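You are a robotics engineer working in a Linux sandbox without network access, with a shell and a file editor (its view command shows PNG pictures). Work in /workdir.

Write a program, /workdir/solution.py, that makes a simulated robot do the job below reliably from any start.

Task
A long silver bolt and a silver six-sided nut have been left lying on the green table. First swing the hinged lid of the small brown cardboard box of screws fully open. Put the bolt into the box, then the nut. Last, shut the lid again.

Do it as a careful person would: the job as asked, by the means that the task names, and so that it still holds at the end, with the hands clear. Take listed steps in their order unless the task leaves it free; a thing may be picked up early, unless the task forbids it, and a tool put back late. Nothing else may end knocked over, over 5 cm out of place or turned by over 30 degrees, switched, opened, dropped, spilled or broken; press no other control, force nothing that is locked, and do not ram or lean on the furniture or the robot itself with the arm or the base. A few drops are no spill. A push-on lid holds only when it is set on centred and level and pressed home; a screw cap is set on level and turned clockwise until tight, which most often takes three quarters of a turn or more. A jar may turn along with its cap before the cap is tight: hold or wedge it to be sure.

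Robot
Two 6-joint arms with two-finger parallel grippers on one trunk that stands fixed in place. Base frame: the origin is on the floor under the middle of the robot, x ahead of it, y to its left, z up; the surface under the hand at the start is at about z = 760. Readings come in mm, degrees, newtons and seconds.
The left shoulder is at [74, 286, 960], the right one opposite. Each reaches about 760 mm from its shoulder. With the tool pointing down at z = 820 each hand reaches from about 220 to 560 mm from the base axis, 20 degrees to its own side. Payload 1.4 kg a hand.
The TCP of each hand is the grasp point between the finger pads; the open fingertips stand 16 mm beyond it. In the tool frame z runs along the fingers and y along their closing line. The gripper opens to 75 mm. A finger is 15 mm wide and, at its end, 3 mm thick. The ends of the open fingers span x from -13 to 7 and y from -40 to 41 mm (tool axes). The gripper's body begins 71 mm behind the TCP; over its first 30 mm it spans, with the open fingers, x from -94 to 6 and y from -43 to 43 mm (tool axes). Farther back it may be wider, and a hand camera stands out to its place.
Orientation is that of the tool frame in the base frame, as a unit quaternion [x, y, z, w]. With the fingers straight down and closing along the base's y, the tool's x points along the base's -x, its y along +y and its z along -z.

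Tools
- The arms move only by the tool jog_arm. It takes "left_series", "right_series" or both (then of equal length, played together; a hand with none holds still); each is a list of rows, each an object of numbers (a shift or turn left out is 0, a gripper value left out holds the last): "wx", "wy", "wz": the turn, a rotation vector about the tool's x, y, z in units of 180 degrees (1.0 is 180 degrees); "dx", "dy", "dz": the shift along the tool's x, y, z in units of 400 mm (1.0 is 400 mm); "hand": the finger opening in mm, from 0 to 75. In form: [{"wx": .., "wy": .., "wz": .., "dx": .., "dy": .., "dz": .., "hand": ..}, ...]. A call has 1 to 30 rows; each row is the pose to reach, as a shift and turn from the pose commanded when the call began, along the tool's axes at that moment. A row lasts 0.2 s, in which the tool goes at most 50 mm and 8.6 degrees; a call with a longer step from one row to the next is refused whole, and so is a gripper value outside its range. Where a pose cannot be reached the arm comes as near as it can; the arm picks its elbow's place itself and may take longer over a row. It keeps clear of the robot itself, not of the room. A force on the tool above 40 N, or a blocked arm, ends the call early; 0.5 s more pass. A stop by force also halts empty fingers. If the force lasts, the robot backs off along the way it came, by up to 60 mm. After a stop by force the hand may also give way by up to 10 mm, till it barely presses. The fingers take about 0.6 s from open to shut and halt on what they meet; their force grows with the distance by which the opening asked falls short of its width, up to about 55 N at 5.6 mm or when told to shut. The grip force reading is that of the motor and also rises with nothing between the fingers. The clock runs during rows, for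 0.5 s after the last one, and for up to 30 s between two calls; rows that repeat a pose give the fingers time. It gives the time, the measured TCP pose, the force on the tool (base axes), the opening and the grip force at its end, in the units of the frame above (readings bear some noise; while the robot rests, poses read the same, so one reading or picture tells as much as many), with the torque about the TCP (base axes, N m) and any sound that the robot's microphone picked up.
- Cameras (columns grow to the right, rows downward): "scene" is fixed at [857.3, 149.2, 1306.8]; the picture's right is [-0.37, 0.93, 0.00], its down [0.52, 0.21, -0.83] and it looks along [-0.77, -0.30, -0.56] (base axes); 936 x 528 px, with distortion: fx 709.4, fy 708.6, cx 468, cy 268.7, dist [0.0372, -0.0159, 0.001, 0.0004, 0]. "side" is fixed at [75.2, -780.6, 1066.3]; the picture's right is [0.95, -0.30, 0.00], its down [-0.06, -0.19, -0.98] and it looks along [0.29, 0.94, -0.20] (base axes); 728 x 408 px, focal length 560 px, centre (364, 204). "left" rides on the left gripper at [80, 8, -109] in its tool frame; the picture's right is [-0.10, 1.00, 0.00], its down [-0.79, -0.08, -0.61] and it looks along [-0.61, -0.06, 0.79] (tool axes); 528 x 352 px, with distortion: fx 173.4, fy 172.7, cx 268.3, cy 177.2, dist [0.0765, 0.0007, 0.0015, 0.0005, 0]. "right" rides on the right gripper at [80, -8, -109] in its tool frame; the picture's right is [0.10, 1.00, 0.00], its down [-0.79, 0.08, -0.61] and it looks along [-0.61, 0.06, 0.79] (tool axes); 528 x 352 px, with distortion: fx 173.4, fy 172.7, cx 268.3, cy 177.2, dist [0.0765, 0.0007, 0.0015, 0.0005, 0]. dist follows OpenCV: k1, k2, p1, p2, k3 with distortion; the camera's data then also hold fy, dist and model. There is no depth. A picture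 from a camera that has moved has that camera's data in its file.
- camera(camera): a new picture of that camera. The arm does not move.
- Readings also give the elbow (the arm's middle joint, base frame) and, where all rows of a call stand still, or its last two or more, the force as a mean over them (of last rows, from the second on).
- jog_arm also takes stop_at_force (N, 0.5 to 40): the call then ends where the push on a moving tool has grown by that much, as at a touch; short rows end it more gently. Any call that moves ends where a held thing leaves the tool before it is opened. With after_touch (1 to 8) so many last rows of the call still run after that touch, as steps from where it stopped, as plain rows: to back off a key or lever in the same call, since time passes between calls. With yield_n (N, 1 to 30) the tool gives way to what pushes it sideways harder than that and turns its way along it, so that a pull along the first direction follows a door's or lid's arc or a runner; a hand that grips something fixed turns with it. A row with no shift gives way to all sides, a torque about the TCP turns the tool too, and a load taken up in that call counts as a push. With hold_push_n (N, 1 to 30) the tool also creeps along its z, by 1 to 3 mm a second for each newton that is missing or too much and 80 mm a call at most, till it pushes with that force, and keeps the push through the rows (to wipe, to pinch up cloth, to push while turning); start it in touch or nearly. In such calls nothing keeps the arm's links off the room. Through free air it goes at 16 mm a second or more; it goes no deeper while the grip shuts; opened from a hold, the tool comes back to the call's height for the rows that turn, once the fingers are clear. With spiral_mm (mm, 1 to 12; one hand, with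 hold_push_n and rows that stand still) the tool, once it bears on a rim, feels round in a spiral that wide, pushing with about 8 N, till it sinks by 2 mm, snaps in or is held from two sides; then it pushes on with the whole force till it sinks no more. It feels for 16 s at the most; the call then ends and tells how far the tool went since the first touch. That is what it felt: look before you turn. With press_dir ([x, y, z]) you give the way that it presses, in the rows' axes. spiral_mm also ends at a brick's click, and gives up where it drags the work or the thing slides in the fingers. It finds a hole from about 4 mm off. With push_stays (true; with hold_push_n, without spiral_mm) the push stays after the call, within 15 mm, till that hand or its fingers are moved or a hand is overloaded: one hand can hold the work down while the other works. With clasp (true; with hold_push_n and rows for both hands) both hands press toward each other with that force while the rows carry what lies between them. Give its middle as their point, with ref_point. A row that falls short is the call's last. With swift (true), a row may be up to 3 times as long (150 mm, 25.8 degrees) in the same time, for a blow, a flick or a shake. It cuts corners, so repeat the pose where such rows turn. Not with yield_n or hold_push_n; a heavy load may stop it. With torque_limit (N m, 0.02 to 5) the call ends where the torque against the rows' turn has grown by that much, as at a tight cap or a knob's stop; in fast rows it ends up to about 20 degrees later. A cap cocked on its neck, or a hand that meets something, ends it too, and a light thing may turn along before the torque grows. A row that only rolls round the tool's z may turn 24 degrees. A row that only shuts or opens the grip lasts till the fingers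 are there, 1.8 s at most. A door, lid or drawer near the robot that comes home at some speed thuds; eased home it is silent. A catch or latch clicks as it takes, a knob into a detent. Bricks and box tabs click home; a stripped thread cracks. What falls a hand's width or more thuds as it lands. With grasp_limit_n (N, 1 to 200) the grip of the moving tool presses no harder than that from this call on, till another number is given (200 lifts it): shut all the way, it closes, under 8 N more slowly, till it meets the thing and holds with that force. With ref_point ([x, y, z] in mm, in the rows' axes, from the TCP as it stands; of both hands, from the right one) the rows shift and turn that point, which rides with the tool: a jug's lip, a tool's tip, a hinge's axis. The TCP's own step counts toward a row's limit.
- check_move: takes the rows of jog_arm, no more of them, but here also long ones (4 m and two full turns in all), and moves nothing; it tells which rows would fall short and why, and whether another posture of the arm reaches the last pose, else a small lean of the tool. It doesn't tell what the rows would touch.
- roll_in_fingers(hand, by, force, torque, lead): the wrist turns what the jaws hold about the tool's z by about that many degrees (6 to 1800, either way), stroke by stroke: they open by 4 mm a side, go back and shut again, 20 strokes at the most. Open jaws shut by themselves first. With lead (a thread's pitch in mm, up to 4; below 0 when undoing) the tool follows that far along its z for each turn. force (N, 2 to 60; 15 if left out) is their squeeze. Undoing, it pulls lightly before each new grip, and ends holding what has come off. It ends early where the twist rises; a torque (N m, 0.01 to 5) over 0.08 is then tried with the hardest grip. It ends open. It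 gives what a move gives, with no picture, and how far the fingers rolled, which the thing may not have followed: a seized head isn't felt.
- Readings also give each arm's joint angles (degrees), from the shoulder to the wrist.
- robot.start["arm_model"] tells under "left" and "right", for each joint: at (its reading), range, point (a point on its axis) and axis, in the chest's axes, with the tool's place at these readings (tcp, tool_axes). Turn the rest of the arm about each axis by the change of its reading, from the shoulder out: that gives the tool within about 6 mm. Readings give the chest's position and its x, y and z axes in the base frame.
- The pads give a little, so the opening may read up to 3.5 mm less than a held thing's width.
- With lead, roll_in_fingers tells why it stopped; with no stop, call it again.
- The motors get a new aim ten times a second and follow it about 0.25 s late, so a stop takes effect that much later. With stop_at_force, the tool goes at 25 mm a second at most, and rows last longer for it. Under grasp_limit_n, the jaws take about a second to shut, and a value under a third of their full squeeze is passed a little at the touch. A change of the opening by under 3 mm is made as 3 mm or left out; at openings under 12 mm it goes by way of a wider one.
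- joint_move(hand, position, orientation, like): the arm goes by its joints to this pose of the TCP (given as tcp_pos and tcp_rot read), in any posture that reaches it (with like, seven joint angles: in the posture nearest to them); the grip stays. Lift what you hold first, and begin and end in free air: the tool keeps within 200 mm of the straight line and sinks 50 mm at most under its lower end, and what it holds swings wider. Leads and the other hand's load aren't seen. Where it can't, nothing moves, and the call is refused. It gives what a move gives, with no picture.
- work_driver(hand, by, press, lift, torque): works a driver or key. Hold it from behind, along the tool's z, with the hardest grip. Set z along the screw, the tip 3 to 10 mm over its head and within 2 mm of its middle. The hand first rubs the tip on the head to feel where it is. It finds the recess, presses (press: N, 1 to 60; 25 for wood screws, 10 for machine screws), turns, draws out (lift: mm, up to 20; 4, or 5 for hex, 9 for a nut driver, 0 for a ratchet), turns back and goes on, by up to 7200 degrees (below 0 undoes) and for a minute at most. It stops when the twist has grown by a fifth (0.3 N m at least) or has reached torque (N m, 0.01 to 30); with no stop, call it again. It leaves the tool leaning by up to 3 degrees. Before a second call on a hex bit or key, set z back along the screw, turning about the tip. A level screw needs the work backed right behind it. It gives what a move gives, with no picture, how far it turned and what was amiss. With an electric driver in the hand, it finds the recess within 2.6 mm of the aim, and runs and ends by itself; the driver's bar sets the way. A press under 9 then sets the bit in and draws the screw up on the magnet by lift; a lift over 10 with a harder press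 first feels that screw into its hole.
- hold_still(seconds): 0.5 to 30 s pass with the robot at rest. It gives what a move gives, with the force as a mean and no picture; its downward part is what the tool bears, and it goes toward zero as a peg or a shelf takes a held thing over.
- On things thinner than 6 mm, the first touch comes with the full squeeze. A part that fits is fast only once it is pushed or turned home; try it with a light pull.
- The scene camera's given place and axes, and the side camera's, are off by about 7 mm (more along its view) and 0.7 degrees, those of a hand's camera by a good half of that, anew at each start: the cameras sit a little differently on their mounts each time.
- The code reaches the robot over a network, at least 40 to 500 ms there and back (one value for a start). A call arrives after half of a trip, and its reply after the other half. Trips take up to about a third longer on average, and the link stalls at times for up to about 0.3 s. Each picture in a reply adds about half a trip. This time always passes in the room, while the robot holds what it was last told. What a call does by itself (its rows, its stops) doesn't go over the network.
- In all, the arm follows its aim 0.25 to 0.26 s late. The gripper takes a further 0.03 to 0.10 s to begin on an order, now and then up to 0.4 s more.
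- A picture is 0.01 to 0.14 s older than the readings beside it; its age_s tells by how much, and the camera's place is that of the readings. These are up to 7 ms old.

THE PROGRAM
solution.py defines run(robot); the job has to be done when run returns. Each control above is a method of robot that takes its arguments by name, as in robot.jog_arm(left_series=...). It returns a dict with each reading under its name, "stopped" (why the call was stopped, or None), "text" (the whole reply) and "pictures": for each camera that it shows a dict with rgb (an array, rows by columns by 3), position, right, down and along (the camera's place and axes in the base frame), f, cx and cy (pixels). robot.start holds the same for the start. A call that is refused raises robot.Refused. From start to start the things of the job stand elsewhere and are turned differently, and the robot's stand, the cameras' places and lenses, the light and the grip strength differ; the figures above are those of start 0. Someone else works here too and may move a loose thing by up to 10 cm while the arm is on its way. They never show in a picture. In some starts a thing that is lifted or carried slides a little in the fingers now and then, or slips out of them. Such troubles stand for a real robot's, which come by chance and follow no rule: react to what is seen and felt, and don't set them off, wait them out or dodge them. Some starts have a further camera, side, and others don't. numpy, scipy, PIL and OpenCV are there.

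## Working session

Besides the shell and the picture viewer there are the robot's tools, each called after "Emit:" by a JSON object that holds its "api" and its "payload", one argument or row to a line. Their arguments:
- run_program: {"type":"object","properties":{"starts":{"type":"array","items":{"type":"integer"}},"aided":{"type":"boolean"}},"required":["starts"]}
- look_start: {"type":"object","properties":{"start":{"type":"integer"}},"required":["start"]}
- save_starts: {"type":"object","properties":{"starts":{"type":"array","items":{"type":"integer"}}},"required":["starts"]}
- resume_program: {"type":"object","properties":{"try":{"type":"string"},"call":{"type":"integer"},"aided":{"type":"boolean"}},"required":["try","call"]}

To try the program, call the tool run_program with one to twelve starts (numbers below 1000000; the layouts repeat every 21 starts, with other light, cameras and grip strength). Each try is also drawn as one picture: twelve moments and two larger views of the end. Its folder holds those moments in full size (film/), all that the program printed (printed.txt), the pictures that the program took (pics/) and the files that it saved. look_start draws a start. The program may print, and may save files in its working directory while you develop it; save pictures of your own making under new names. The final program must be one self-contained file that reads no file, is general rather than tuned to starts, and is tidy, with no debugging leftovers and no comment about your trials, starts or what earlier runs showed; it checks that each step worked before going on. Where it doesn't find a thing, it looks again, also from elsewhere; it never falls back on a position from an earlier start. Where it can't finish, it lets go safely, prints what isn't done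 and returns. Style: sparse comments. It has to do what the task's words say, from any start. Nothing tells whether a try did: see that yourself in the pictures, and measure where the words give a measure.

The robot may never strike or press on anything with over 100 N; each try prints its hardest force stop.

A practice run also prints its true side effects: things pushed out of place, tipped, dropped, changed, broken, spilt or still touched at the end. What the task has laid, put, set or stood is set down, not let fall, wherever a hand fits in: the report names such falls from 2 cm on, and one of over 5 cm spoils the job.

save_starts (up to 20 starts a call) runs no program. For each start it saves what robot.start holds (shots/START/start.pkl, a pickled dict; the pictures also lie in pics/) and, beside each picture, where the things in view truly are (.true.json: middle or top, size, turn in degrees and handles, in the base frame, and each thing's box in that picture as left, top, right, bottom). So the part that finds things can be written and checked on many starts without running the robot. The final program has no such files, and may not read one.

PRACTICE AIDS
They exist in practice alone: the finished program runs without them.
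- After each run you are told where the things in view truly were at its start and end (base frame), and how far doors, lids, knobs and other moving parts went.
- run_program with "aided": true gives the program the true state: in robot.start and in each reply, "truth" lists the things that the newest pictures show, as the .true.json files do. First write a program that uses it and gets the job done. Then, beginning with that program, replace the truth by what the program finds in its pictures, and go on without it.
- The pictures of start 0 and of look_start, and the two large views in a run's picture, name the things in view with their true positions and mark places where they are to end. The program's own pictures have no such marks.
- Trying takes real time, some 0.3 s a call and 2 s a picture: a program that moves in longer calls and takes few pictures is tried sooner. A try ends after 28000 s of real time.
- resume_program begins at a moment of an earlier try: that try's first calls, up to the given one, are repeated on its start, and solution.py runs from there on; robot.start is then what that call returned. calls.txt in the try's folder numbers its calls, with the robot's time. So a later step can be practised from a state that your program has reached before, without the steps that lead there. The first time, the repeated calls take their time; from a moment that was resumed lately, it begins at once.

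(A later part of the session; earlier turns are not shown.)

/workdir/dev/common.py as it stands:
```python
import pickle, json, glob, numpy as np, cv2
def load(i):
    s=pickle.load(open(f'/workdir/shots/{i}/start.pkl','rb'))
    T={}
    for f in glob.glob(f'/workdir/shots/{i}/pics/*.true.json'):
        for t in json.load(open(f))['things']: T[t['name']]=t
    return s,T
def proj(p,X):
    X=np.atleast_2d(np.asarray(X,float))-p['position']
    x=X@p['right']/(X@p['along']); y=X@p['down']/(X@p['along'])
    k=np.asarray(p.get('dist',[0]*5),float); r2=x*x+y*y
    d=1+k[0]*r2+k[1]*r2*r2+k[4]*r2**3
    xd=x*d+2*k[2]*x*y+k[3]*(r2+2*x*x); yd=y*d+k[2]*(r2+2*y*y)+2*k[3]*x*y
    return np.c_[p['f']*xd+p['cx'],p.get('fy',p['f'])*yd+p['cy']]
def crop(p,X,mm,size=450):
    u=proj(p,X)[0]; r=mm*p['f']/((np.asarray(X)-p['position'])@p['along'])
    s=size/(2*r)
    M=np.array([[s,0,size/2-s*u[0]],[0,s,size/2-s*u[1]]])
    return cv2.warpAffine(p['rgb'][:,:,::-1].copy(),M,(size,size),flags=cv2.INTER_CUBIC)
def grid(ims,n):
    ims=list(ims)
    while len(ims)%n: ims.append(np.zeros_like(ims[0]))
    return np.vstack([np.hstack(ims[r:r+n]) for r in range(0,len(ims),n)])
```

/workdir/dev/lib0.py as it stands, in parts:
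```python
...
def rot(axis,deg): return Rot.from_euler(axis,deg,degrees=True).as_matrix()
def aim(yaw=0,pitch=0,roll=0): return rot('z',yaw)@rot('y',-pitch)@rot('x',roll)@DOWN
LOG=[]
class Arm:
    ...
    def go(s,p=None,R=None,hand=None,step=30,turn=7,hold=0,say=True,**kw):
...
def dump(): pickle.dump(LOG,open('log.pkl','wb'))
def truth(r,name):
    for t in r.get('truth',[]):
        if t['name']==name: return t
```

View /workdir/dev/a0.png

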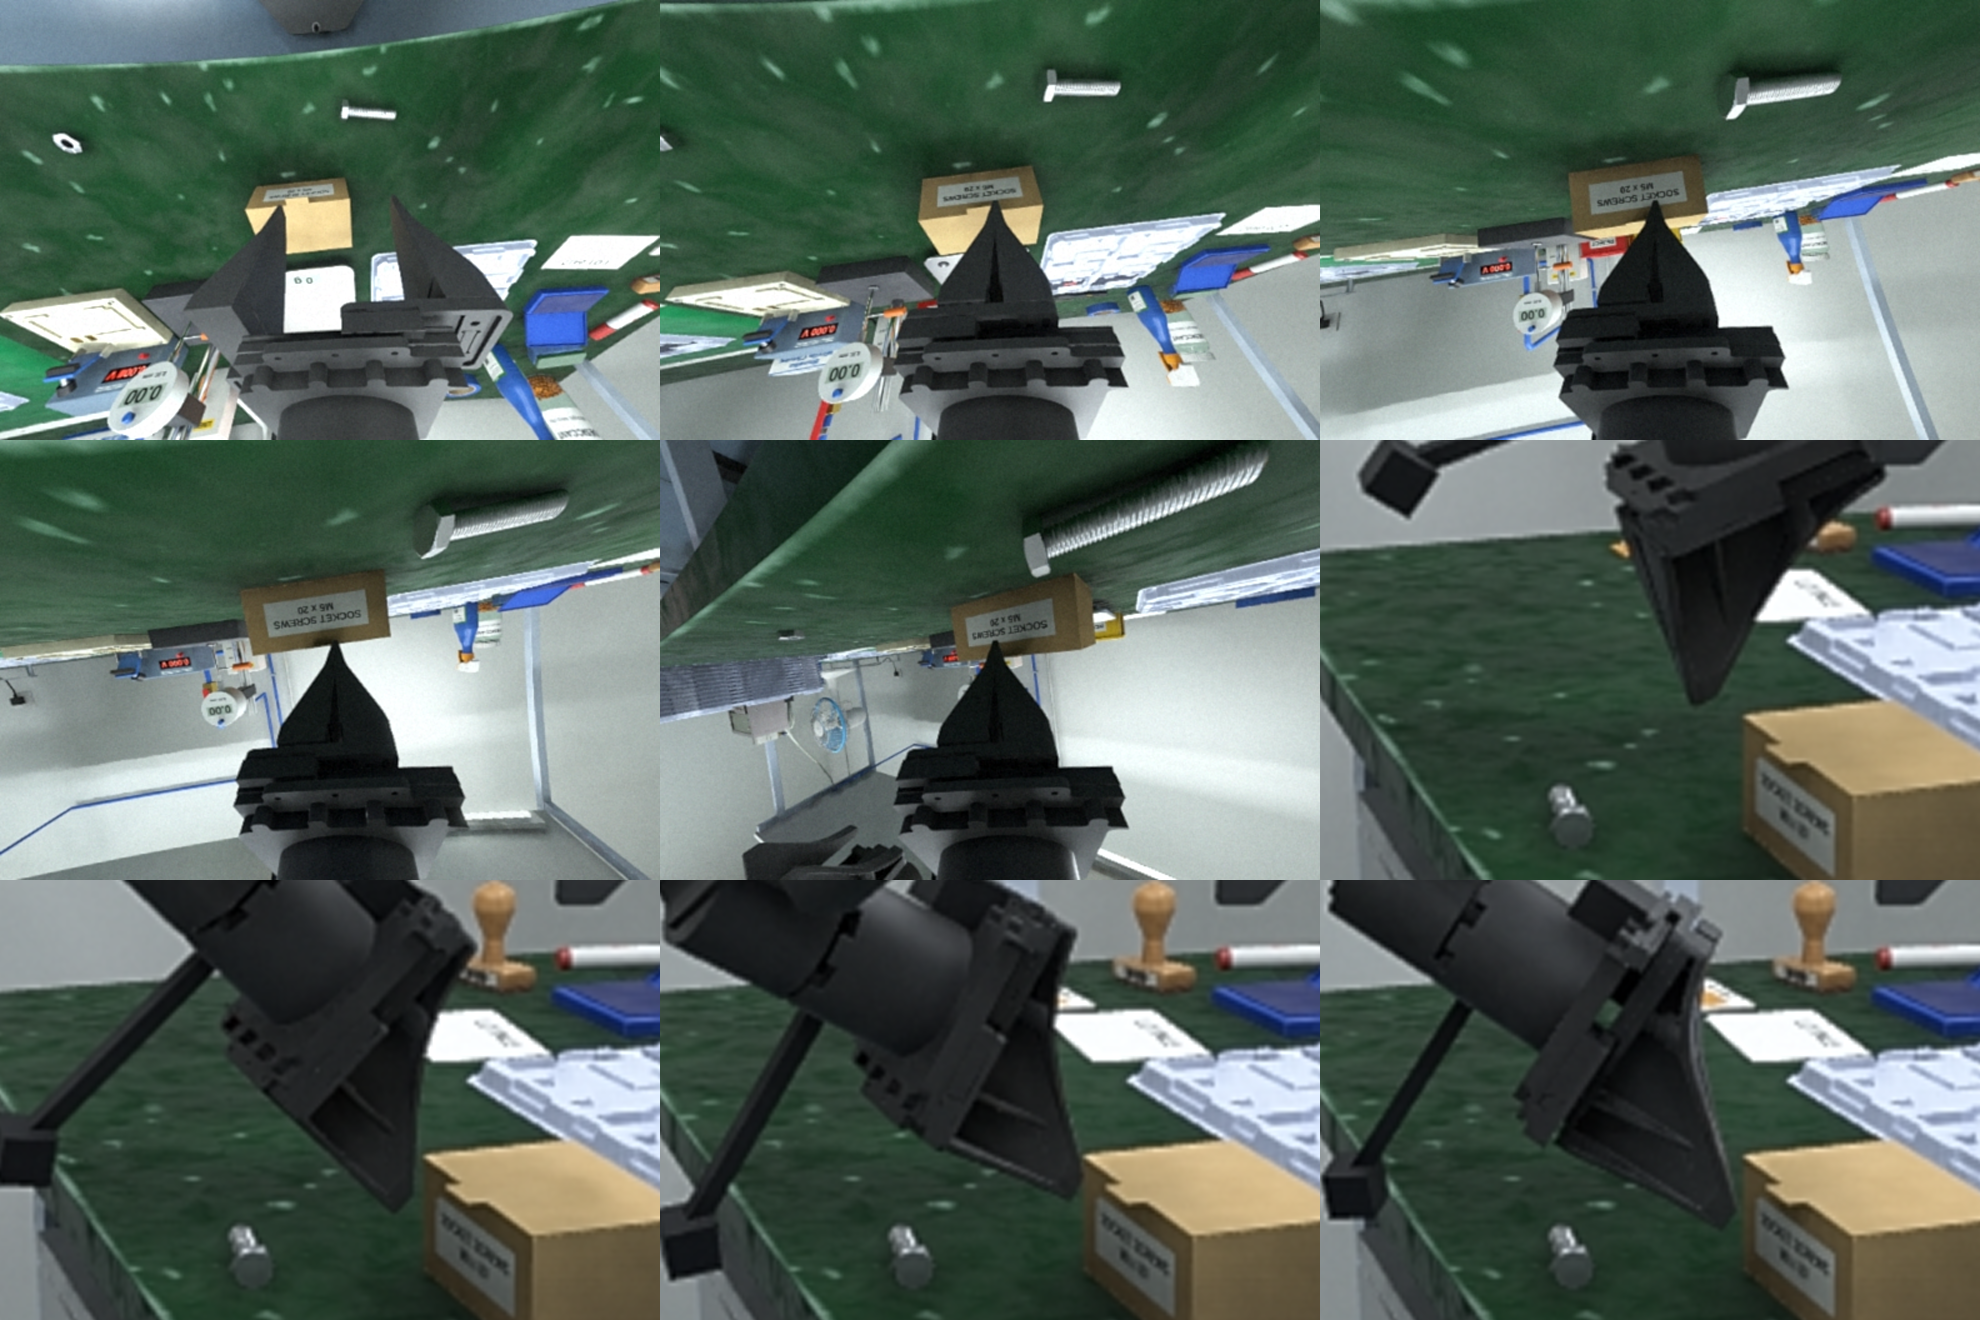

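```bash
cd /workdir/dev; cat > col.py <<'E'
from common import *
np.set_printoptions(precision=2,suppress=True,linewidth=200)
rows=[]
for i in range(0,40):
    s,T=load(i); c=np.array(T['box of screws']['centre'])
    o=[]
    for cam in ['scene','side']:
        p=s['pictures'][cam]; im=cv2.blur(p['rgb'],(3,3))
        def at(X):
            u=np.rint(proj(p,X)[0]).astype(int)
            return im[np.clip(u[1],0,im.shape[0]-1),np.clip(u[0],0,im.shape[1]-1)]
        v=p['position']-c
        side=c+([36,0,0] if v[0]>abs(v[1]) else [0,56*np.sign(v[1]),0])
        o+=[at(c+[0,0,25]),at(side),at(c+[-90,-70,-25])]
    print(i,*[str(x) for x in o])
E
python3 col.py | head -24
cat > fk.py <<'E'
from common import *
from scipy.spatial.transform import Rotation as Rot
np.set_printoptions(precision=2,suppress=True,linewidth=200)
def fk(m,q):
    R=np.eye(3);t=np.zeros(3)
    for a,p,q0,qq in zip(m['axis'],m['point'],m['at'],q):
        Rj=Rot.from_rotvec(np.array(a)*np.radians(qq-q0)).as_matrix()
        t=t+R@(np.array(p)-Rj@p); R=R@Rj
    return R@m['tcp']+t+[0,0,960],R@np.array(m['tool_axes']).T
s,T=load(0); m=s['arm_model']['left']
for q in ([43.8,45.7,0,58.1,75.8,90.2,43.8],[59.7,33.1,0,104.2,16.9,127.3,50.7],[57.6,26.7,0,132.3,-35.1,113.8,14.7]): print(fk(m,q)[0])
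print('exp',[350.5,-19.7,903.7],[349.7,-49.4,824.8],[349.2,-49.6,824.8])
for i in range(3):
  for side in ('left','right'):
    m=load(i)[0]['arm_model'][side]; print(fk(m,[0,0,0,90,0,90,0])[0],fk(m,[0,0,0,90,0,90,0])[1].ravel())
E
python3 fk.py
```

```text
0 [249 220 164] [150 129  90] [36 69 45] [209 183 134] [103  90  65] [33 58 40]
1 [217 184 124] [105  89  58] [39 61 40] [242 217 154] [88 77 51] [230 203 144]
2 [214 180 122] [118  98  64] [33 59 36] [217 182 125] [111  91  59] [217 183 127]
3 [254 230 155] [142 121  78] [43 77 46] [219 184 125] [83 69 44] [40 64 42]
4 [233 220 158] [134 115  75] [43 73 45] [238 195 128] [117  95  59] [238 196 130]
5 [253 230 173] [108  92  64] [48 77 56] [207 185 135] [98 85 59] [ 97 101  68]
6 [233 191 137] [133 106  74] [39 62 41] [219 183 129] [88 74 48] [212 177 124]
7 [243 249 203] [178 157 107] [46 84 52] [211 187 131] [121 101  67] [31 57 35]
8 [230 196 133] [123 102  66] [25 53 29] [254 230 164] [123 102  68] [39 67 41]
9 [232 208 151] [135 109  71] [44 67 43] [254 215 150] [106  86  55] [49 73 49]
10 [254 228 167] [138 115  78] [36 71 44] [230 202 148] [87 76 53] [216 189 138]
11 [244 192 120] [105  81  49] [55 74 48] [255 236 165] [139 111  70] [254 231 161]
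12 [224 192 132] [102  85  60] [39 66 43] [237 206 145] [106  89  58] [55 80 58]
13 [200 160 105] [20 28 18] [31 49 31] [206 178 124] [104  89  60] [205 179 128]
14 [230 203 145] [122 104  72] [43 72 49] [167 145 102] [99 87 59] [17 42 23]
15 [255 254 198] [178 150  96] [47 86 50] [254 232 170] [117  92  60] [255 227 164]
16 [240 210 143] [113  92  58] [49 73 47] [224 185 120] [111  89  55] [30 56 30]
17 [207 172 116] [82 64 39] [33 55 32] [209 169 114] [106  84  54] [219 180 122]
18 [196 163 103] [65 54 32] [54 55 49] [199 170 114] [105  90  58] [26 53 29]
19 [236 188 123] [136 104  66] [43 62 39] [254 205 131] [127  90  55] [155 106  57]
20 [253 236 170] [111  94  62] [49 80 53] [229 197 140] [123 104  70] [237 206 147]
21 [255 234 166] [143 111  67] [68 83 59] [254 217 150] [117  95  59] [255 255 255]
22 [240 207 143] [123 102  67] [39 63 40] [246 212 149] [110  92  61] [247 213 150]
23 [215 183 131] [97 82 59] [59 87 67] [255 228 168] [136 112  79] [255 224 164]
[350.45 -19.99 903.54]
[349.66 -49.69 825.36]
[349.17 -49.59 824.66]
exp [350.5, -19.7, 903.7] [349.7, -49.4, 824.8] [349.2, -49.6, 824.8]
[ 565.28  299.91 1239.94] [-0.  0.  1. -0.  1. -0. -1.  0. -0.]
[ 565.35 -299.99 1239.93] [-0.  0.  1.  0.  1. -0. -1. -0. -0.]
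[ 565.25  300.03 1239.98] [ 0. -0.  1.  0.  1.  0. -1.  0.  0.]
[ 565.24 -300.05 1240.04] [ 0. -0.  1.  0.  1.  0. -1.  0.  0.]
[ 565.24  300.03 1239.99] [-0. -0.  1.  0.  1.  0. -1. -0. -0.]
[ 565.3  -299.99 1239.91] [-0.  0.  1.  0.  1. -0. -1.  0. -0.]
```

```bash
cd /workdir/dev; cat > g1.py <<'E'
from common import *
ims=[]
for c in ['left','right']:
    A=np.array([load(i)[0]['pictures'][c]['rgb'] for i in range(40)]).astype(np.float32)
    ims.append(cv2.resize(np.median(A,0)[130:352,80:460,::-1],None,fx=2.4,fy=2.4,interpolation=cv2.INTER_CUBIC))
    print(set((load(i)[0]['pictures'][c]['f'],load(i)[0]['pictures'][c]['cx'],load(i)[0]['pictures'][c]['cy'],tuple(load(i)[0]['pictures'][c]['dist'])) for i in range(40)))
top=np.hstack(ims)
t=[cv2.resize(load(i)[0]['pictures']['left']['rgb'][135:215,195:345,::-1],(456,243),interpolation=cv2.INTER_CUBIC) for i in range(12)]
cv2.imwrite('a0.png',np.vstack([np.clip(top*1.5,0,255).astype(np.uint8),grid(t,4)]))
E
python3 g1.py
```

```text
{(173.4, 268.3, 177.2, (np.float64(0.0765), np.float64(0.0007), np.float64(0.0015), np.float64(0.0005), np.float64(0.0)))}
{(173.4, 268.3, 177.2, (np.float64(0.0765), np.float64(0.0007), np.float64(0.0015), np.float64(0.0005), np.float64(0.0)))}
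```

View /workdir/dev/a0.png

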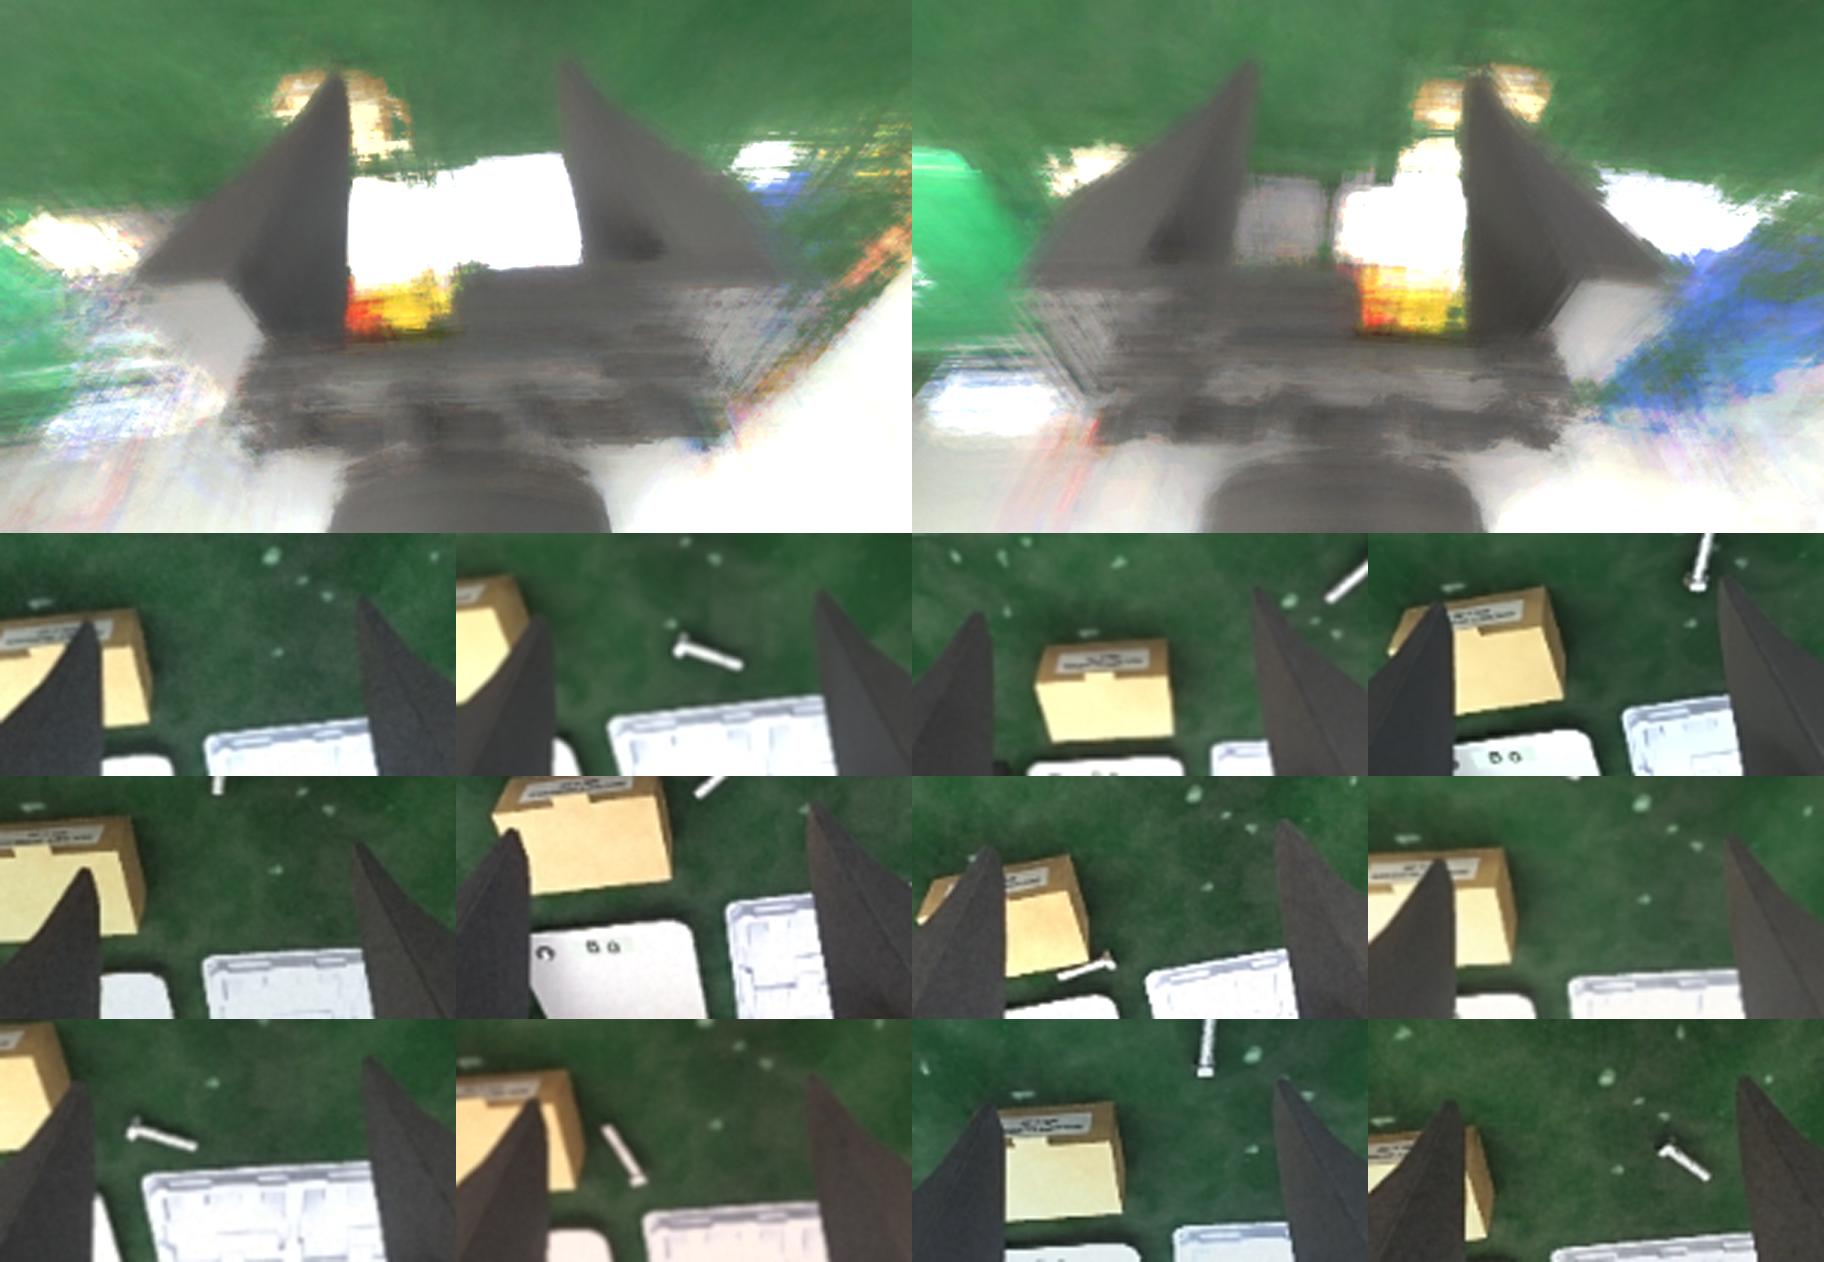

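```bash
cd /workdir/dev; cat > e2.py <<'E'
def snap(robot,A,tag):
    r=robot.camera(camera=A.side)
    LOG.append(dict(tag=tag,side=A.side,pic=r['pictures'][A.side],truth=r.get('truth'),p=A.p,R=A.R,q=A.q,cp=A.cp,cR=A.cR,w=A.w,f=A.f))
def run(robot):
    L=Arm(robot,'left'); R=Arm(robot,'right')
    b=np.array(truth(robot.start,'box of screws')['centre'])*[1,1,0]
    LOG.append(robot.start)
    for A,B,s in ((L,R,1),(R,L,-1)):
        B.go([300,-340*s,1000],aim(0),say=False)
        A.go([330,200*s,900],aim(0,-10)); snap(robot,A,'open')
        A.go(hand=40,hold=4,say=False); snap(robot,A,'half')
        A.go(hand=0,hold=4,say=False); snap(robot,A,'shut')
        A.go(b+[0,0,900],aim(0,0),hand=75); snap(robot,A,'b')
        A.go(b+[0,0,860],aim(-45*s,0)); snap(robot,A,'b')
        A.go(b+[0,0,860],aim(-90*s,0)); snap(robot,A,'b')
        A.go(b+[0,0,880],aim(-90*s,0)); snap(robot,A,'b')
        A.go(b+[0,120*s,820],aim(-90*s,0)); snap(robot,A,'b')
        A.go(b+[0,140*s,820],aim(-90*s,0)); snap(robot,A,'b')
        A.go(b+[0,140*s,820],aim(0,0)); snap(robot,A,'b')
        A.go(b+[-60,100*s,870],aim(-90*s,0)); snap(robot,A,'b')
        A.go(b+[-40,0,880],rot('y',-30)@aim(-90*s,0)); snap(robot,A,'b')
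        A.go(b+[-40,0,860],rot('y',-55)@aim(-90*s,0)); snap(robot,A,'b')
        A.go(b+[-40,0,845],rot('y',-55)@aim(-90*s,0)); snap(robot,A,'b')
        A.go(b+[-40,0,860],rot('y',-55)@aim(-90*s,0)); snap(robot,A,'b')
        A.go(b+[-60,60*s,950],aim(-60*s,0),say=False)
        A.go([300,340*s,1000],aim(0),say=False)
    dump()
E
cat lib0.py e2.py > ../solution.py
```

```text
(no output)
```

Emit:
{"api": "run_program", "payload": {
  "starts": [0,2,12,11],
  "aided": true
}}

```text
start 0: the program ran to its end; ended at 85 s after 66 calls; force stops 0; side effects: none; picture: runs/004_start0/film.png
truly, at the start (base frame, mm): screw box lid middle [429.0, -50.0, 811.0], turned to -0.0 degrees (shut 0.0, open 115.0); spare bolt middle [322.0, 33.0, 769.0], turned 78.0 degrees; spare nut middle [328.0, -259.0, 764.0], turned -26.0 degrees; box of screws middle [430.0, -50.0, 785.0], turned -90.0 degrees; gauge zero key middle [569.0, -250.0, 921.0], slid to -0.0 (shut 0.0, open 2.0); orange gauge lifter middle [588.0, -225.0, 828.0], slid to -0.0 (shut 0.0, open 20.0); small steel-top scale tare button middle [564.0, -130.0, 779.0], slid to -0.0 (shut 0.0, open 2.0); thickness gauge middle [625.0, -250.0, 855.0], turned -90.0 degrees; small steel-top scale middle [650.0, -75.0, 769.0], turned -90.0 degrees
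truly, at the end (base frame, mm): screw box lid middle [430.0, -50.0, 811.0], turned to -0.0 degrees (shut 0.0, open 115.0); spare bolt middle [322.0, 33.0, 769.0], turned 78.0 degrees; spare nut middle [328.0, -259.0, 764.0], turned -26.0 degrees; gauge zero key middle [569.0, -250.0, 921.0], slid to -0.0 (shut 0.0, open 2.0); orange gauge lifter middle [588.0, -225.0, 828.0], slid to -0.0 (shut 0.0, open 20.0); insulating tape strip middle [552.0, 515.0, 763.0], turned -90.0 degrees; box of screws middle [431.0, -50.0, 785.0], turned -90.0 degrees; thickness gauge middle [625.0, -250.0, 855.0], turned -90.0 degrees; lot card middle [585.0, 410.0, 760.0], turned -97.0 degrees; small steel-top scale tare button middle [564.0, -130.0, 779.0], slid to -0.0 (shut 0.0, open 2.0); tape liner plate middle [563.0, 538.0, 761.0], turned -90.0 degrees; insulating tape strip middle [552.0, 561.0, 763.0], turned -90.0 degrees; blue tester clamp middle [664.0, -461.0, 816.0], turned to 61.9 degrees (shut 0.0, open 62.0)
truly, parts that move: screw box lid turns from 0 (shut) to 115 (open) degrees: -0 at the start, -0 to -0 on the way, -0 at the end; gauge zero key slides from 0 (shut) to 2 (open) mm: -0 at the start, -0 to -0 on the way, -0 at the end; orange gauge lifter slides from 0 (shut) to 20 (open) mm: -0 at the start, -0 to -0 on the way, -0 at the end; small steel-top scale tare button slides from 0 (shut) to 2 (open) mm: -0 at the start, -0 to -0 on the way, -0 at the end; blue tester clamp turns from 0 (shut) to 62 (open) degrees: 61.9 at the start, 61.9 to 61.9 on the way, 61.9 at the end; tester power switch turns from -22 (shut) to 22 (open) degrees: 22 at the start, 22 to 22 on the way, 22 at the end; cell tabs turns from 0 (shut) to 20 (open) degrees: -0 at the start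, -0 to -0 on the way, -0 at the end; top pedestal drawer slides from 0 (shut) to 455 (open) mm: 0 at the start, 0 to 0 on the way, 0 at the end
.7 -1.3] w 74.9 q [ 39.   28.4   0.   95.3  58.4  88.5 -50.5] 
l t 32.1 cmd [390. -50. 880.] err [-26.2  57.9   1.3] rot [-0.1  2.3 -0.1] f [-3.6  7.2 -0.2] w 74.9 q [ 56.   29.2   0.   95.6  38.7 112.5 -37.4] 
l t 34.1 cmd [390. -50. 860.] err [-21.7  53.5   3.9] rot [-0.9  2.3  0.3] f [ 1.6 -2.7  0.8] w 74.9 q [ 62.6  29.5   0.  113.9   5.1 134.8 -39.9] 
l t 35.5 cmd [390. -50. 845.] err [-23.   54.2   3. ] rot [-0.8  2.3  0.2] f [-0.2 -0.2  4.1] w 74.9 q [ 62.7  31.7   0.  115.    2.  134.8 -39.8] 
l t 37.0 cmd [390. -50. 860.] err [-24.8  58.8 -10.5] rot [1.  3.2 0.2] f [ 1.3  0.8 -3.2] w 74.9 q [ 62.7  31.2   0.  114.8   4.5 134.8 -40. ] 
r t 46.3 cmd [ 330. -200.  900.] err [-2.5 -3.4  1. ] rot [ 0.  -0.   0.5] f [-3.2 -2.2 -0.2] w 75.0 q [16.  23.2  0.  97.3 69.1 87.4 15.4] 
r t 53.8 cmd [430. -50. 900.] err [ 0.2 -1.2  3.2] rot [ 0.5 -0.5  0.3] f [-8.1 -5.9 -2.2] w 75.0 q [30.9 52.5  0.  46.  80.8 89.9 30.7] 
r t 56.5 cmd [430. -50. 860.] err [ 0.5 -1.7 -1.6] rot [-0.1  0.3 -0.4] f [6.8 3.9 0.6] w 75.0 q [34.8 55.9  0.  50.  74.4 89.9 -9.8] 
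r t 59.3 cmd [430. -50. 860.] err [-0.1 -2.1 -5.5] rot [-0.4  0.7 -0.6] f [ 6.7  5.3 -0.3] w 75.0 q [ 38.2  50.9   0.   60.2  69.7  89.8 -51.1] 
r t 60.7 cmd [430. -50. 880.] err [-0.7 -3.  -7.6] rot [-0.6  0.9 -0.6] f [-3.1 -2.2 -2.9] w 75.0 q [ 38.2  50.4   0.   57.1  73.6  89.9 -51.1] 
r t 63.0 cmd [ 430. -170.  820.] err [-0.1  1.  -5. ] rot [-0.4  0.7 -0.2] f [ 4.2  2.7 -0.4] w 75.0 q [ 25.3  38.9   0.   90.8  51.   90.1 -64.5] 
r t 64.4 cmd [ 430. -190.  820.] err [-0.2  1.  -4. ] rot [-0.4  0.6 -0.2] f [ 6.2  2.9 -1. ] w 75.0 q [ 22.8  37.1   0.   93.6  50.   90.1 -67.1] 
r t 68.2 cmd [ 430. -190.  820.] err [1.  0.8 2.5] rot [-0.1 -0.3  0.7] f [0.2 0.5 0.4] w 75.0 q [15.1 41.5  0.  84.3 54.  90.2 14.4] 
r t 72.1 cmd [ 370. -150.  870.] err [-0.1  0.1 -4.4] rot [-0.2  0.3 -0.4] f [ 2.8  1.8 -0.9] w 75.0 q [ 32.   25.3   0.  100.   55.   90.  -57.6] 
r t 74.4 cmd [390. -50. 880.] err [1.  0.6 5.7] rot [ 0.5 -0.1  0.3] f [-0.1 -1.8  1.4] w 75.0 q [ 49.8  23.8   0.  104.   31.3 112.1 -44.5] 
r t 76.4 cmd [390. -50. 860.] err [3.  1.6 4.5] rot [ 1.   0.  -0.3] f [0.9 2.7 0.3] w 75.0 q [ 56.2  25.2   0.  124.3  -8.2 132.7 -48.5] 
r t 77.8 cmd [390. -50. 845.] err [ 4.5  1.5 17.6] rot [ 1. -2. -1.] f [-2.6 -2.2  7. ] w 74.7 q [ 56.6  26.4   0.  125.  -11.6 134.7 -49. ] 
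r t 79.3 cmd [390. -50. 860.] err [3.1 1.3 3.7] rot [ 0.7 -1.6 -0.6] f [ 1.8  2.1 -0.9] w 74.9 q [ 56.6  25.9   0.  125.  -10.5 134.3 -49. ]

start 2: the program ran to its end; ended at 83 s after 66 calls; force stops 0; side effects: none; picture: runs/004_start2/film.png
truly, at the start (base frame, mm): screw box lid middle [479.0, 50.0, 811.0], turned to -0.0 degrees (shut 0.0, open 115.0); spare bolt middle [388.0, 259.0, 769.0], turned -40.0 degrees; spare nut middle [427.0, -144.0, 764.0], turned 170.0 degrees; box of screws middle [480.0, 50.0, 785.0], turned -90.0 degrees; gauge zero key middle [619.0, -150.0, 921.0], slid to -0.0 (shut 0.0, open 2.0); orange gauge lifter middle [638.0, -125.0, 828.0], slid to -0.0 (shut 0.0, open 20.0); small steel-top scale tare button middle [614.0, -30.0, 779.0], slid to -0.0 (shut 0.0, open 2.0)
truly, at the end (base frame, mm): screw box lid middle [479.0, 50.0, 811.0], turned to -0.0 degrees (shut 0.0, open 115.0); spare bolt middle [388.0, 259.0, 769.0], turned -40.0 degrees; spare nut middle [427.0, -144.0, 764.0], turned 170.0 degrees; battery cell middle [327.0, -727.0, 862.0], turned -88.0 degrees; cell tabs middle [364.0, -757.0, 863.0], turned to 17.4 degrees (shut 0.0, open 20.0); battery cell middle [425.0, -725.0, 862.0], turned -88.0 degrees; cell tabs middle [463.0, -755.0, 863.0], turned to 17.4 degrees (shut 0.0, open 20.0); cell tray middle [426.0, -787.0, 861.0], turned -89.0 degrees; cell tray middle [426.0, -787.0, 852.0], turned -89.0 degrees; battery cell middle [524.0, -723.0, 862.0], turned -89.0 degrees; cell tray middle [426.0, -787.0, 842.0], turned -89.0 degrees; cell tray middle [426.0, -787.0, 833.0], turned -89.0 degrees; cell tray middle [426.0, -787.0, 823.0], turned -89.0 degrees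; box of screws middle [480.0, 50.0, 785.0], turned -90.0 degrees; cell tray middle [426.0, -787.0, 814.0], turned -89.0 degrees; cell tray middle [426.0, -787.0, 804.0], turned -89.0 degrees
truly, parts that move: screw box lid turns from 0 (shut) to 115 (open) degrees: -0 at the start, -0 to -0 on the way, -0 at the end; gauge zero key slides from 0 (shut) to 2 (open) mm: -0 at the start, -0 to -0 on the way, -0 at the end; orange gauge lifter slides from 0 (shut) to 20 (open) mm: -0 at the start, -0 to -0 on the way, -0 at the end; small steel-top scale tare button slides from 0 (shut) to 2 (open) mm: -0 at the start, -0 to -0 on the way, -0 at the end; top pedestal drawer slides from 0 (shut) to 455 (open) mm: 0 at the start, 0 to 0 on the way, 0 at the end; cell tabs turns from 0 (shut) to 20 (open) degrees: -0 at the start, -0 to -0 on the way, -0 at the end; blue tester clamp turns from 0 (shut) to 62 (open) degrees: 61.9 at the start, 61.9 to 61.9 on the way, 61.9 at the end; cell tabs turns from 0 (shut) to 20 (open) degrees: 17.4 at the start, 17.4 to 17.4 on the way, 17.4 at the end
   0.   96.1  57.6  89.1 -63.1] 
l t 31.8 cmd [440.  50. 880.] err [-27.3  23.5   2.8] rot [-1.   1.4 -0.4] f [ 2.3 -1.6  1.3] w 75.0 q [ 44.5  23.4   0.  104.7  30.  108.8 -49.3] 
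l t 33.7 cmd [440.  50. 860.] err [-25.   23.2   4.9] rot [-1.5  1.4 -0.1] f [0.3 0.8 2.9] w 75.0 q [ 50.5  23.3   0.  126.8 -11.5 127.6 -53.5] 
l t 35.1 cmd [440.  50. 845.] err [-26.8  25.4   2. ] rot [-0.8  1.4 -0. ] f [1.  0.3 3. ] w 75.0 q [ 50.6  26.2   0.  128.1 -15.3 128.  -53.7] 
l t 36.5 cmd [440.  50. 860.] err [-30.   28.3 -10.4] rot [ 0.3  2.4 -0. ] f [ 2.6  0.1 -3.9] w 75.0 q [ 50.7  25.2   0.  128.  -12.8 128.1 -53.7] 
r t 44.9 cmd [ 330. -200.  900.] err [-2.9 -1.8  3.2] rot [-0.4 -0.   0.4] f [-6.5 -1.9 -0.1] w 75.0 q [16.4 23.2  0.  96.8 69.7 87.6 15.9] 
r t 52.2 cmd [480.  50. 900.] err [-56.  -93.6   1.8] rot [ 0.5  3.3 -0.1] f [6.1 3.  0.8] w 75.0 q [31.4 57.7  0.  37.4 87.5 87.9 31.5] 
r t 54.8 cmd [480.  50. 860.] err [-57.5 -93.    1.3] rot [ 0.1  3.3 -0.5] f [-1.4 -0.8  1. ] w 75.0 q [35.5 58.9  0.  44.1 79.5 88.  -9.1] 
r t 57.4 cmd [480.  50. 860.] err [-60.  -94.3  -5.1] rot [-0.5  3.7 -0.6] f [9.7 7.6 0.1] w 75.0 q [ 39.   53.1   0.   56.2  73.9  88.  -50.4] 
r t 58.7 cmd [480.  50. 880.] err [-60.7 -95.4  -9.7] rot [-0.7  4.1 -0.4] f [-2.8 -1.7 -2.7] w 75.0 q [ 39.   53.    0.   53.   77.7  88.  -50.6] 
r t 60.9 cmd [480. -70. 820.] err [-63.2 -90.7  -5.6] rot [-0.1  4.1 -0.3] f [ 4.9  3.4 -1.6] w 75.0 q [ 26.5  39.8   0.   89.5  54.4  88.3 -63.3] 
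r t 62.2 cmd [480. -90. 820.] err [-63.9 -91.1  -4.5] rot [ 0.   4.1 -0.2] f [ 4.7  3.  -1.2] w 75.0 q [ 23.9  37.9   0.   92.5  53.3  88.4 -65.9] 
r t 66.1 cmd [480. -90. 820.] err [-60.  -90.8   1.7] rot [0.3 2.9 0.5] f [0.  0.3 0.7] w 75.0 q [16.1 42.6  0.  83.2 56.9 88.9 15.5] 
r t 69.8 cmd [420. -50. 870.] err [-56.7 -93.1  -0.4] rot [ 0.   3.6 -0.3] f [ 3.4  2.4 -0.6] w 75.0 q [ 32.6  26.9   0.   96.8  59.3  88.1 -57.1] 
r t 72.1 cmd [440.  50. 880.] err [-59.  -92.8   3.9] rot [ 0.4  3.5 -0.1] f [-2.8 -4.8 -0.5] w 75.0 q [ 50.6  25.3   0.  100.7  36.3 109.9 -42.4] 
r t 74.0 cmd [440.  50. 860.] err [-56.9 -90.5   6.6] rot [ 1.3  3.1 -0.2] f [0.8 0.6 2.6] w 75.0 q [ 57.5  24.4   0.  121.6  -0.9 131.2 -45.2] 
r t 75.4 cmd [440.  50. 845.] err [-58.8 -91.7   4.9] rot [ 0.6  3.5 -0.1] f [-0.8 -1.6  2.7] w 75.0 q [ 57.7  26.9   0.  122.6  -3.6 131.2 -45.1] 
r t 76.8 cmd [440.  50. 860.] err [-60.7 -96.   -6.6] rot [-0.4  4.1 -0.3] f [ 0.8  1.4 -4.4] w 75.0 q [ 57.5  25.9   0.  122.6  -1.5 131.2 -45.2]

start 12: the program ran to its end; ended at 75 s after 66 calls; force stops 0; side effects: none; picture: runs/004_start12/film.png
truly, at the start (base frame, mm): screw box lid middle [379.0, -50.0, 811.0], turned to -0.0 degrees (shut 0.0, open 115.0); spare bolt middle [443.0, 107.0, 769.0], turned -153.0 degrees; spare nut middle [452.0, -131.0, 764.0], turned 129.0 degrees; gauge zero key middle [519.0, -250.0, 921.0], slid to -0.0 (shut 0.0, open 2.0); box of screws middle [380.0, -50.0, 785.0], turned -90.0 degrees; orange gauge lifter middle [538.0, -225.0, 828.0], slid to -0.0 (shut 0.0, open 20.0); small steel-top scale tare button middle [514.0, -130.0, 779.0], slid to -0.0 (shut 0.0, open 2.0); thickness gauge middle [575.0, -250.0, 855.0], turned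 -90.0 degrees; small steel-top scale middle [600.0, -75.0, 769.0], turned -90.0 degrees; blue tester clamp middle [614.0, -461.0, 816.0], turned to 61.9 degrees (shut 0.0, open 62.0)
truly, at the end (base frame, mm): screw box lid middle [379.0, -50.0, 811.0], turned to -0.0 degrees (shut 0.0, open 115.0); spare bolt middle [443.0, 107.0, 769.0], turned -153.0 degrees; spare nut middle [452.0, -131.0, 764.0], turned 129.0 degrees; gauge zero key middle [519.0, -250.0, 921.0], slid to -0.0 (shut 0.0, open 2.0); orange gauge lifter middle [538.0, -225.0, 828.0], slid to -0.0 (shut 0.0, open 20.0); lot card middle [535.0, 410.0, 760.0], turned -97.0 degrees; thickness gauge middle [575.0, -250.0, 855.0], turned -90.0 degrees; small steel-top scale tare button middle [514.0, -130.0, 779.0], slid to -0.0 (shut 0.0, open 2.0); box of screws middle [380.0, -50.0, 785.0], turned -90.0 degrees; blue tester clamp middle [614.0, -461.0, 816.0], turned to 61.9 degrees (shut 0.0, open 62.0); ink pad middle [664.0, 420.0, 767.0], turned -90.0 degrees
truly, parts that move: screw box lid turns from 0 (shut) to 115 (open) degrees: -0 at the start, -0 to -0 on the way, -0 at the end; gauge zero key slides from 0 (shut) to 2 (open) mm: -0 at the start, -0 to -0 on the way, -0 at the end; orange gauge lifter slides from 0 (shut) to 20 (open) mm: -0 at the start, -0 to -0 on the way, -0 at the end; small steel-top scale tare button slides from 0 (shut) to 2 (open) mm: -0 at the start, -0 to -0 on the way, -0 at the end; blue tester clamp turns from 0 (shut) to 62 (open) degrees: 61.9 at the start, 61.9 to 61.9 on the way, 61.9 at the end; tester power switch turns from -22 (shut) to 22 (open) degrees: 22 at the start, 22 to 22 on the way, 22 at the end; cell tabs turns from 0 (shut) to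 20 (open) degrees: -0 at the start, -0 to -0 on the way, -0 at the end
5 -0.7] w 75.0 q [ 47.9  30.2   0.   92.8  57.4  89.9 -41.6] 
l t 28.5 cmd [340. -50. 880.] err [-4.4  7.8  0.6] rot [-0.1  0.4 -0.2] f [-2.1  8.  -1. ] w 75.0 q [ 63.4  35.3   0.   86.6  43.6 116.3 -30.2] 
l t 30.2 cmd [340. -50. 860.] err [-0.9  3.6  3.4] rot [-1.2  0.2  0.4] f [-0.1  0.1  1.6] w 75.0 q [ 69.8  36.2   0.  103.1  13.9 139.8 -31.8] 
l t 31.4 cmd [340. -50. 845.] err [-1.4  5.   2.4] rot [-1.1  0.2  0.2] f [ 0.3 -1.3  2.1] w 75.0 q [ 69.8  38.1   0.  104.3  11.  139.8 -32. ] 
l t 32.5 cmd [340. -50. 860.] err [ -3.2  10.7 -11.7] rot [0.9 0.9 0.2] f [ 1.3 -1.  -2.9] w 75.0 q [ 69.7  37.8   0.  104.3  13.3 139.8 -32.1] 
r t 41.3 cmd [ 330. -200.  900.] err [-1.3 -1.6  0.9] rot [-0.1  0.2  0. ] f [-5.8 -2.1 -0.7] w 75.0 q [16.1 23.7  0.  96.6 69.5 87.3 15.9] 
r t 47.6 cmd [380. -50. 900.] err [-1.5 -0.4  1.5] rot [0.3 0.1 0.3] f [-7.8 -6.2 -1.6] w 75.0 q [34.4 39.6  0.  69.  71.2 89.6 34.2] 
r t 49.9 cmd [380. -50. 860.] err [2.2 0.6 7.3] rot [ 0.6 -0.6 -0.6] f [ 0.6 -0.6  2.1] w 75.0 q [38.5 43.   0.  71.  65.2 89.9 -5.9] 
r t 52.2 cmd [380. -50. 860.] err [-0.3 -1.7 -4.6] rot [-0.5  0.6 -0.3] f [ 4.5  4.7 -0.4] w 75.0 q [ 42.4  40.9   0.   77.7  62.2  89.9 -47.3] 
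r t 53.3 cmd [380. -50. 880.] err [-2.3 -2.7 -8.7] rot [-0.7  0.9 -0.2] f [-0.9 -0.2 -2.5] w 75.0 q [ 42.5  39.9   0.   75.6  65.7  90.  -47.3] 
r t 55.2 cmd [ 380. -170.  820.] err [-0.2 -0.2 -3. ] rot [-0.5  0.5  0. ] f [ 3.6  2.2 -0.6] w 75.0 q [ 28.6  30.    0.  105.3  45.5  90.2 -61.4] 
r t 56.4 cmd [ 380. -190.  820.] err [-0.5 -0.2 -3.9] rot [-0.5  0.6  0. ] f [ 5.4  3.  -0.2] w 75.0 q [ 25.8  28.4   0.  108.   44.3  90.2 -64.2] 
r t 59.8 cmd [ 380. -190.  820.] err [0.1 1.7 1. ] rot [-0.1 -0.1  0.3] f [ 3.4  1.  -0.1] w 75.0 q [ 17.1  32.    0.  100.8  47.1  90.1  16.8] 
r t 63.5 cmd [ 320. -150.  870.] err [ 2.1  1.6 -2. ] rot [ 0.2 -0.  -0.6] f [4.3 1.5 0.3] w 75.0 q [ 36.6  17.    0.  111.1  51.8  89.9 -52.7] 
r t 65.6 cmd [340. -50. 880.] err [-2.2 -3.6 -0.4] rot [-0.2  0.4 -0.1] f [0.8 1.  0.6] w 75.0 q [ 56.1  18.6   0.  112.4  31.6 114.4 -37.7] 
r t 67.3 cmd [340. -50. 860.] err [0.  1.4 2.4] rot [ 0.8  0.3 -0.1] f [0.6 0.8 1.8] w 75.0 q [ 63.9  21.3   0.  129.4  -3.1 136.9 -40. ] 
r t 68.5 cmd [340. -50. 845.] err [-0.2  1.3  1.2] rot [ 0.6  0.5 -0.1] f [-0.7  0.2  2.2] w 75.0 q [ 63.9  24.3   0.  130.1  -6.5 136.9 -39.9] 
r t 69.6 cmd [340. -50. 860.] err [-2.4 -3.  -8.6] rot [-0.6  0.9 -0. ] f [ 0.4 -2.5 -4.2] w 75.0 q [ 63.9  22.9   0.  130.1  -3.9 136.9 -40. ]

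start 11: the program crashed; ended at 0 s after 0 calls; force stops 0; side effects: none; picture: runs/004_start11/film.png
truly, at the start (base frame, mm): screw box lid middle [479.0, 0.0, 811.0], turned to -0.0 degrees (shut 0.0, open 115.0); spare bolt middle [492.0, 219.0, 769.0], turned 41.0 degrees; box of screws top [480.0, 0.0, 761.0], turned -90.0 degrees; spare nut middle [553.0, -113.0, 764.0], turned -91.0 degrees; box of screws middle [480.0, 0.0, 785.0], turned -90.0 degrees; gauge zero key middle [619.0, -200.0, 921.0], slid to -0.0 (shut 0.0, open 2.0); orange gauge lifter middle [638.0, -175.0, 828.0], slid to -0.0 (shut 0.0, open 20.0); small steel-top scale tare button middle [614.0, -80.0, 779.0], slid to -0.0 (shut 0.0, open 2.0); thickness gauge middle [675.0, -200.0, 855.0], turned -90.0 degrees
truly, at the end (base frame, mm): screw box lid middle [479.0, 0.0, 811.0], turned to -0.0 degrees (shut 0.0, open 115.0); spare bolt middle [492.0, 219.0, 769.0], turned 41.0 degrees; box of screws top [480.0, 0.0, 761.0], turned -90.0 degrees; spare nut middle [553.0, -113.0, 764.0], turned -91.0 degrees; box of screws middle [480.0, 0.0, 785.0], turned -90.0 degrees; gauge zero key middle [619.0, -200.0, 921.0], slid to -0.0 (shut 0.0, open 2.0); orange gauge lifter middle [638.0, -175.0, 828.0], slid to -0.0 (shut 0.0, open 20.0); small steel-top scale tare button middle [614.0, -80.0, 779.0], slid to -0.0 (shut 0.0, open 2.0); thickness gauge middle [675.0, -200.0, 855.0], turned -90.0 degrees
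truly, parts that move: screw box lid turns from 0 (shut) to 115 (open) degrees: -0 at the start, -0 to -0 on the way, -0 at the end; gauge zero key slides from 0 (shut) to 2 (open) mm: -0 at the start, -0 to -0 on the way, -0 at the end; orange gauge lifter slides from 0 (shut) to 20 (open) mm: -0 at the start, -0 to -0 on the way, -0 at the end; small steel-top scale tare button slides from 0 (shut) to 2 (open) mm: -0 at the start, -0 to -0 on the way, -0 at the end
Traceback (most recent call last):
  File "solution.py", line 40, in run
    b=np.array(truth(robot.start,'box of screws')['centre'])*[1,1,0]
               ~~~~~~~~~~~~~~~~~~~~~~~~~~~~~~~~~~^^^^^^^^^^
KeyError: 'centre'
```

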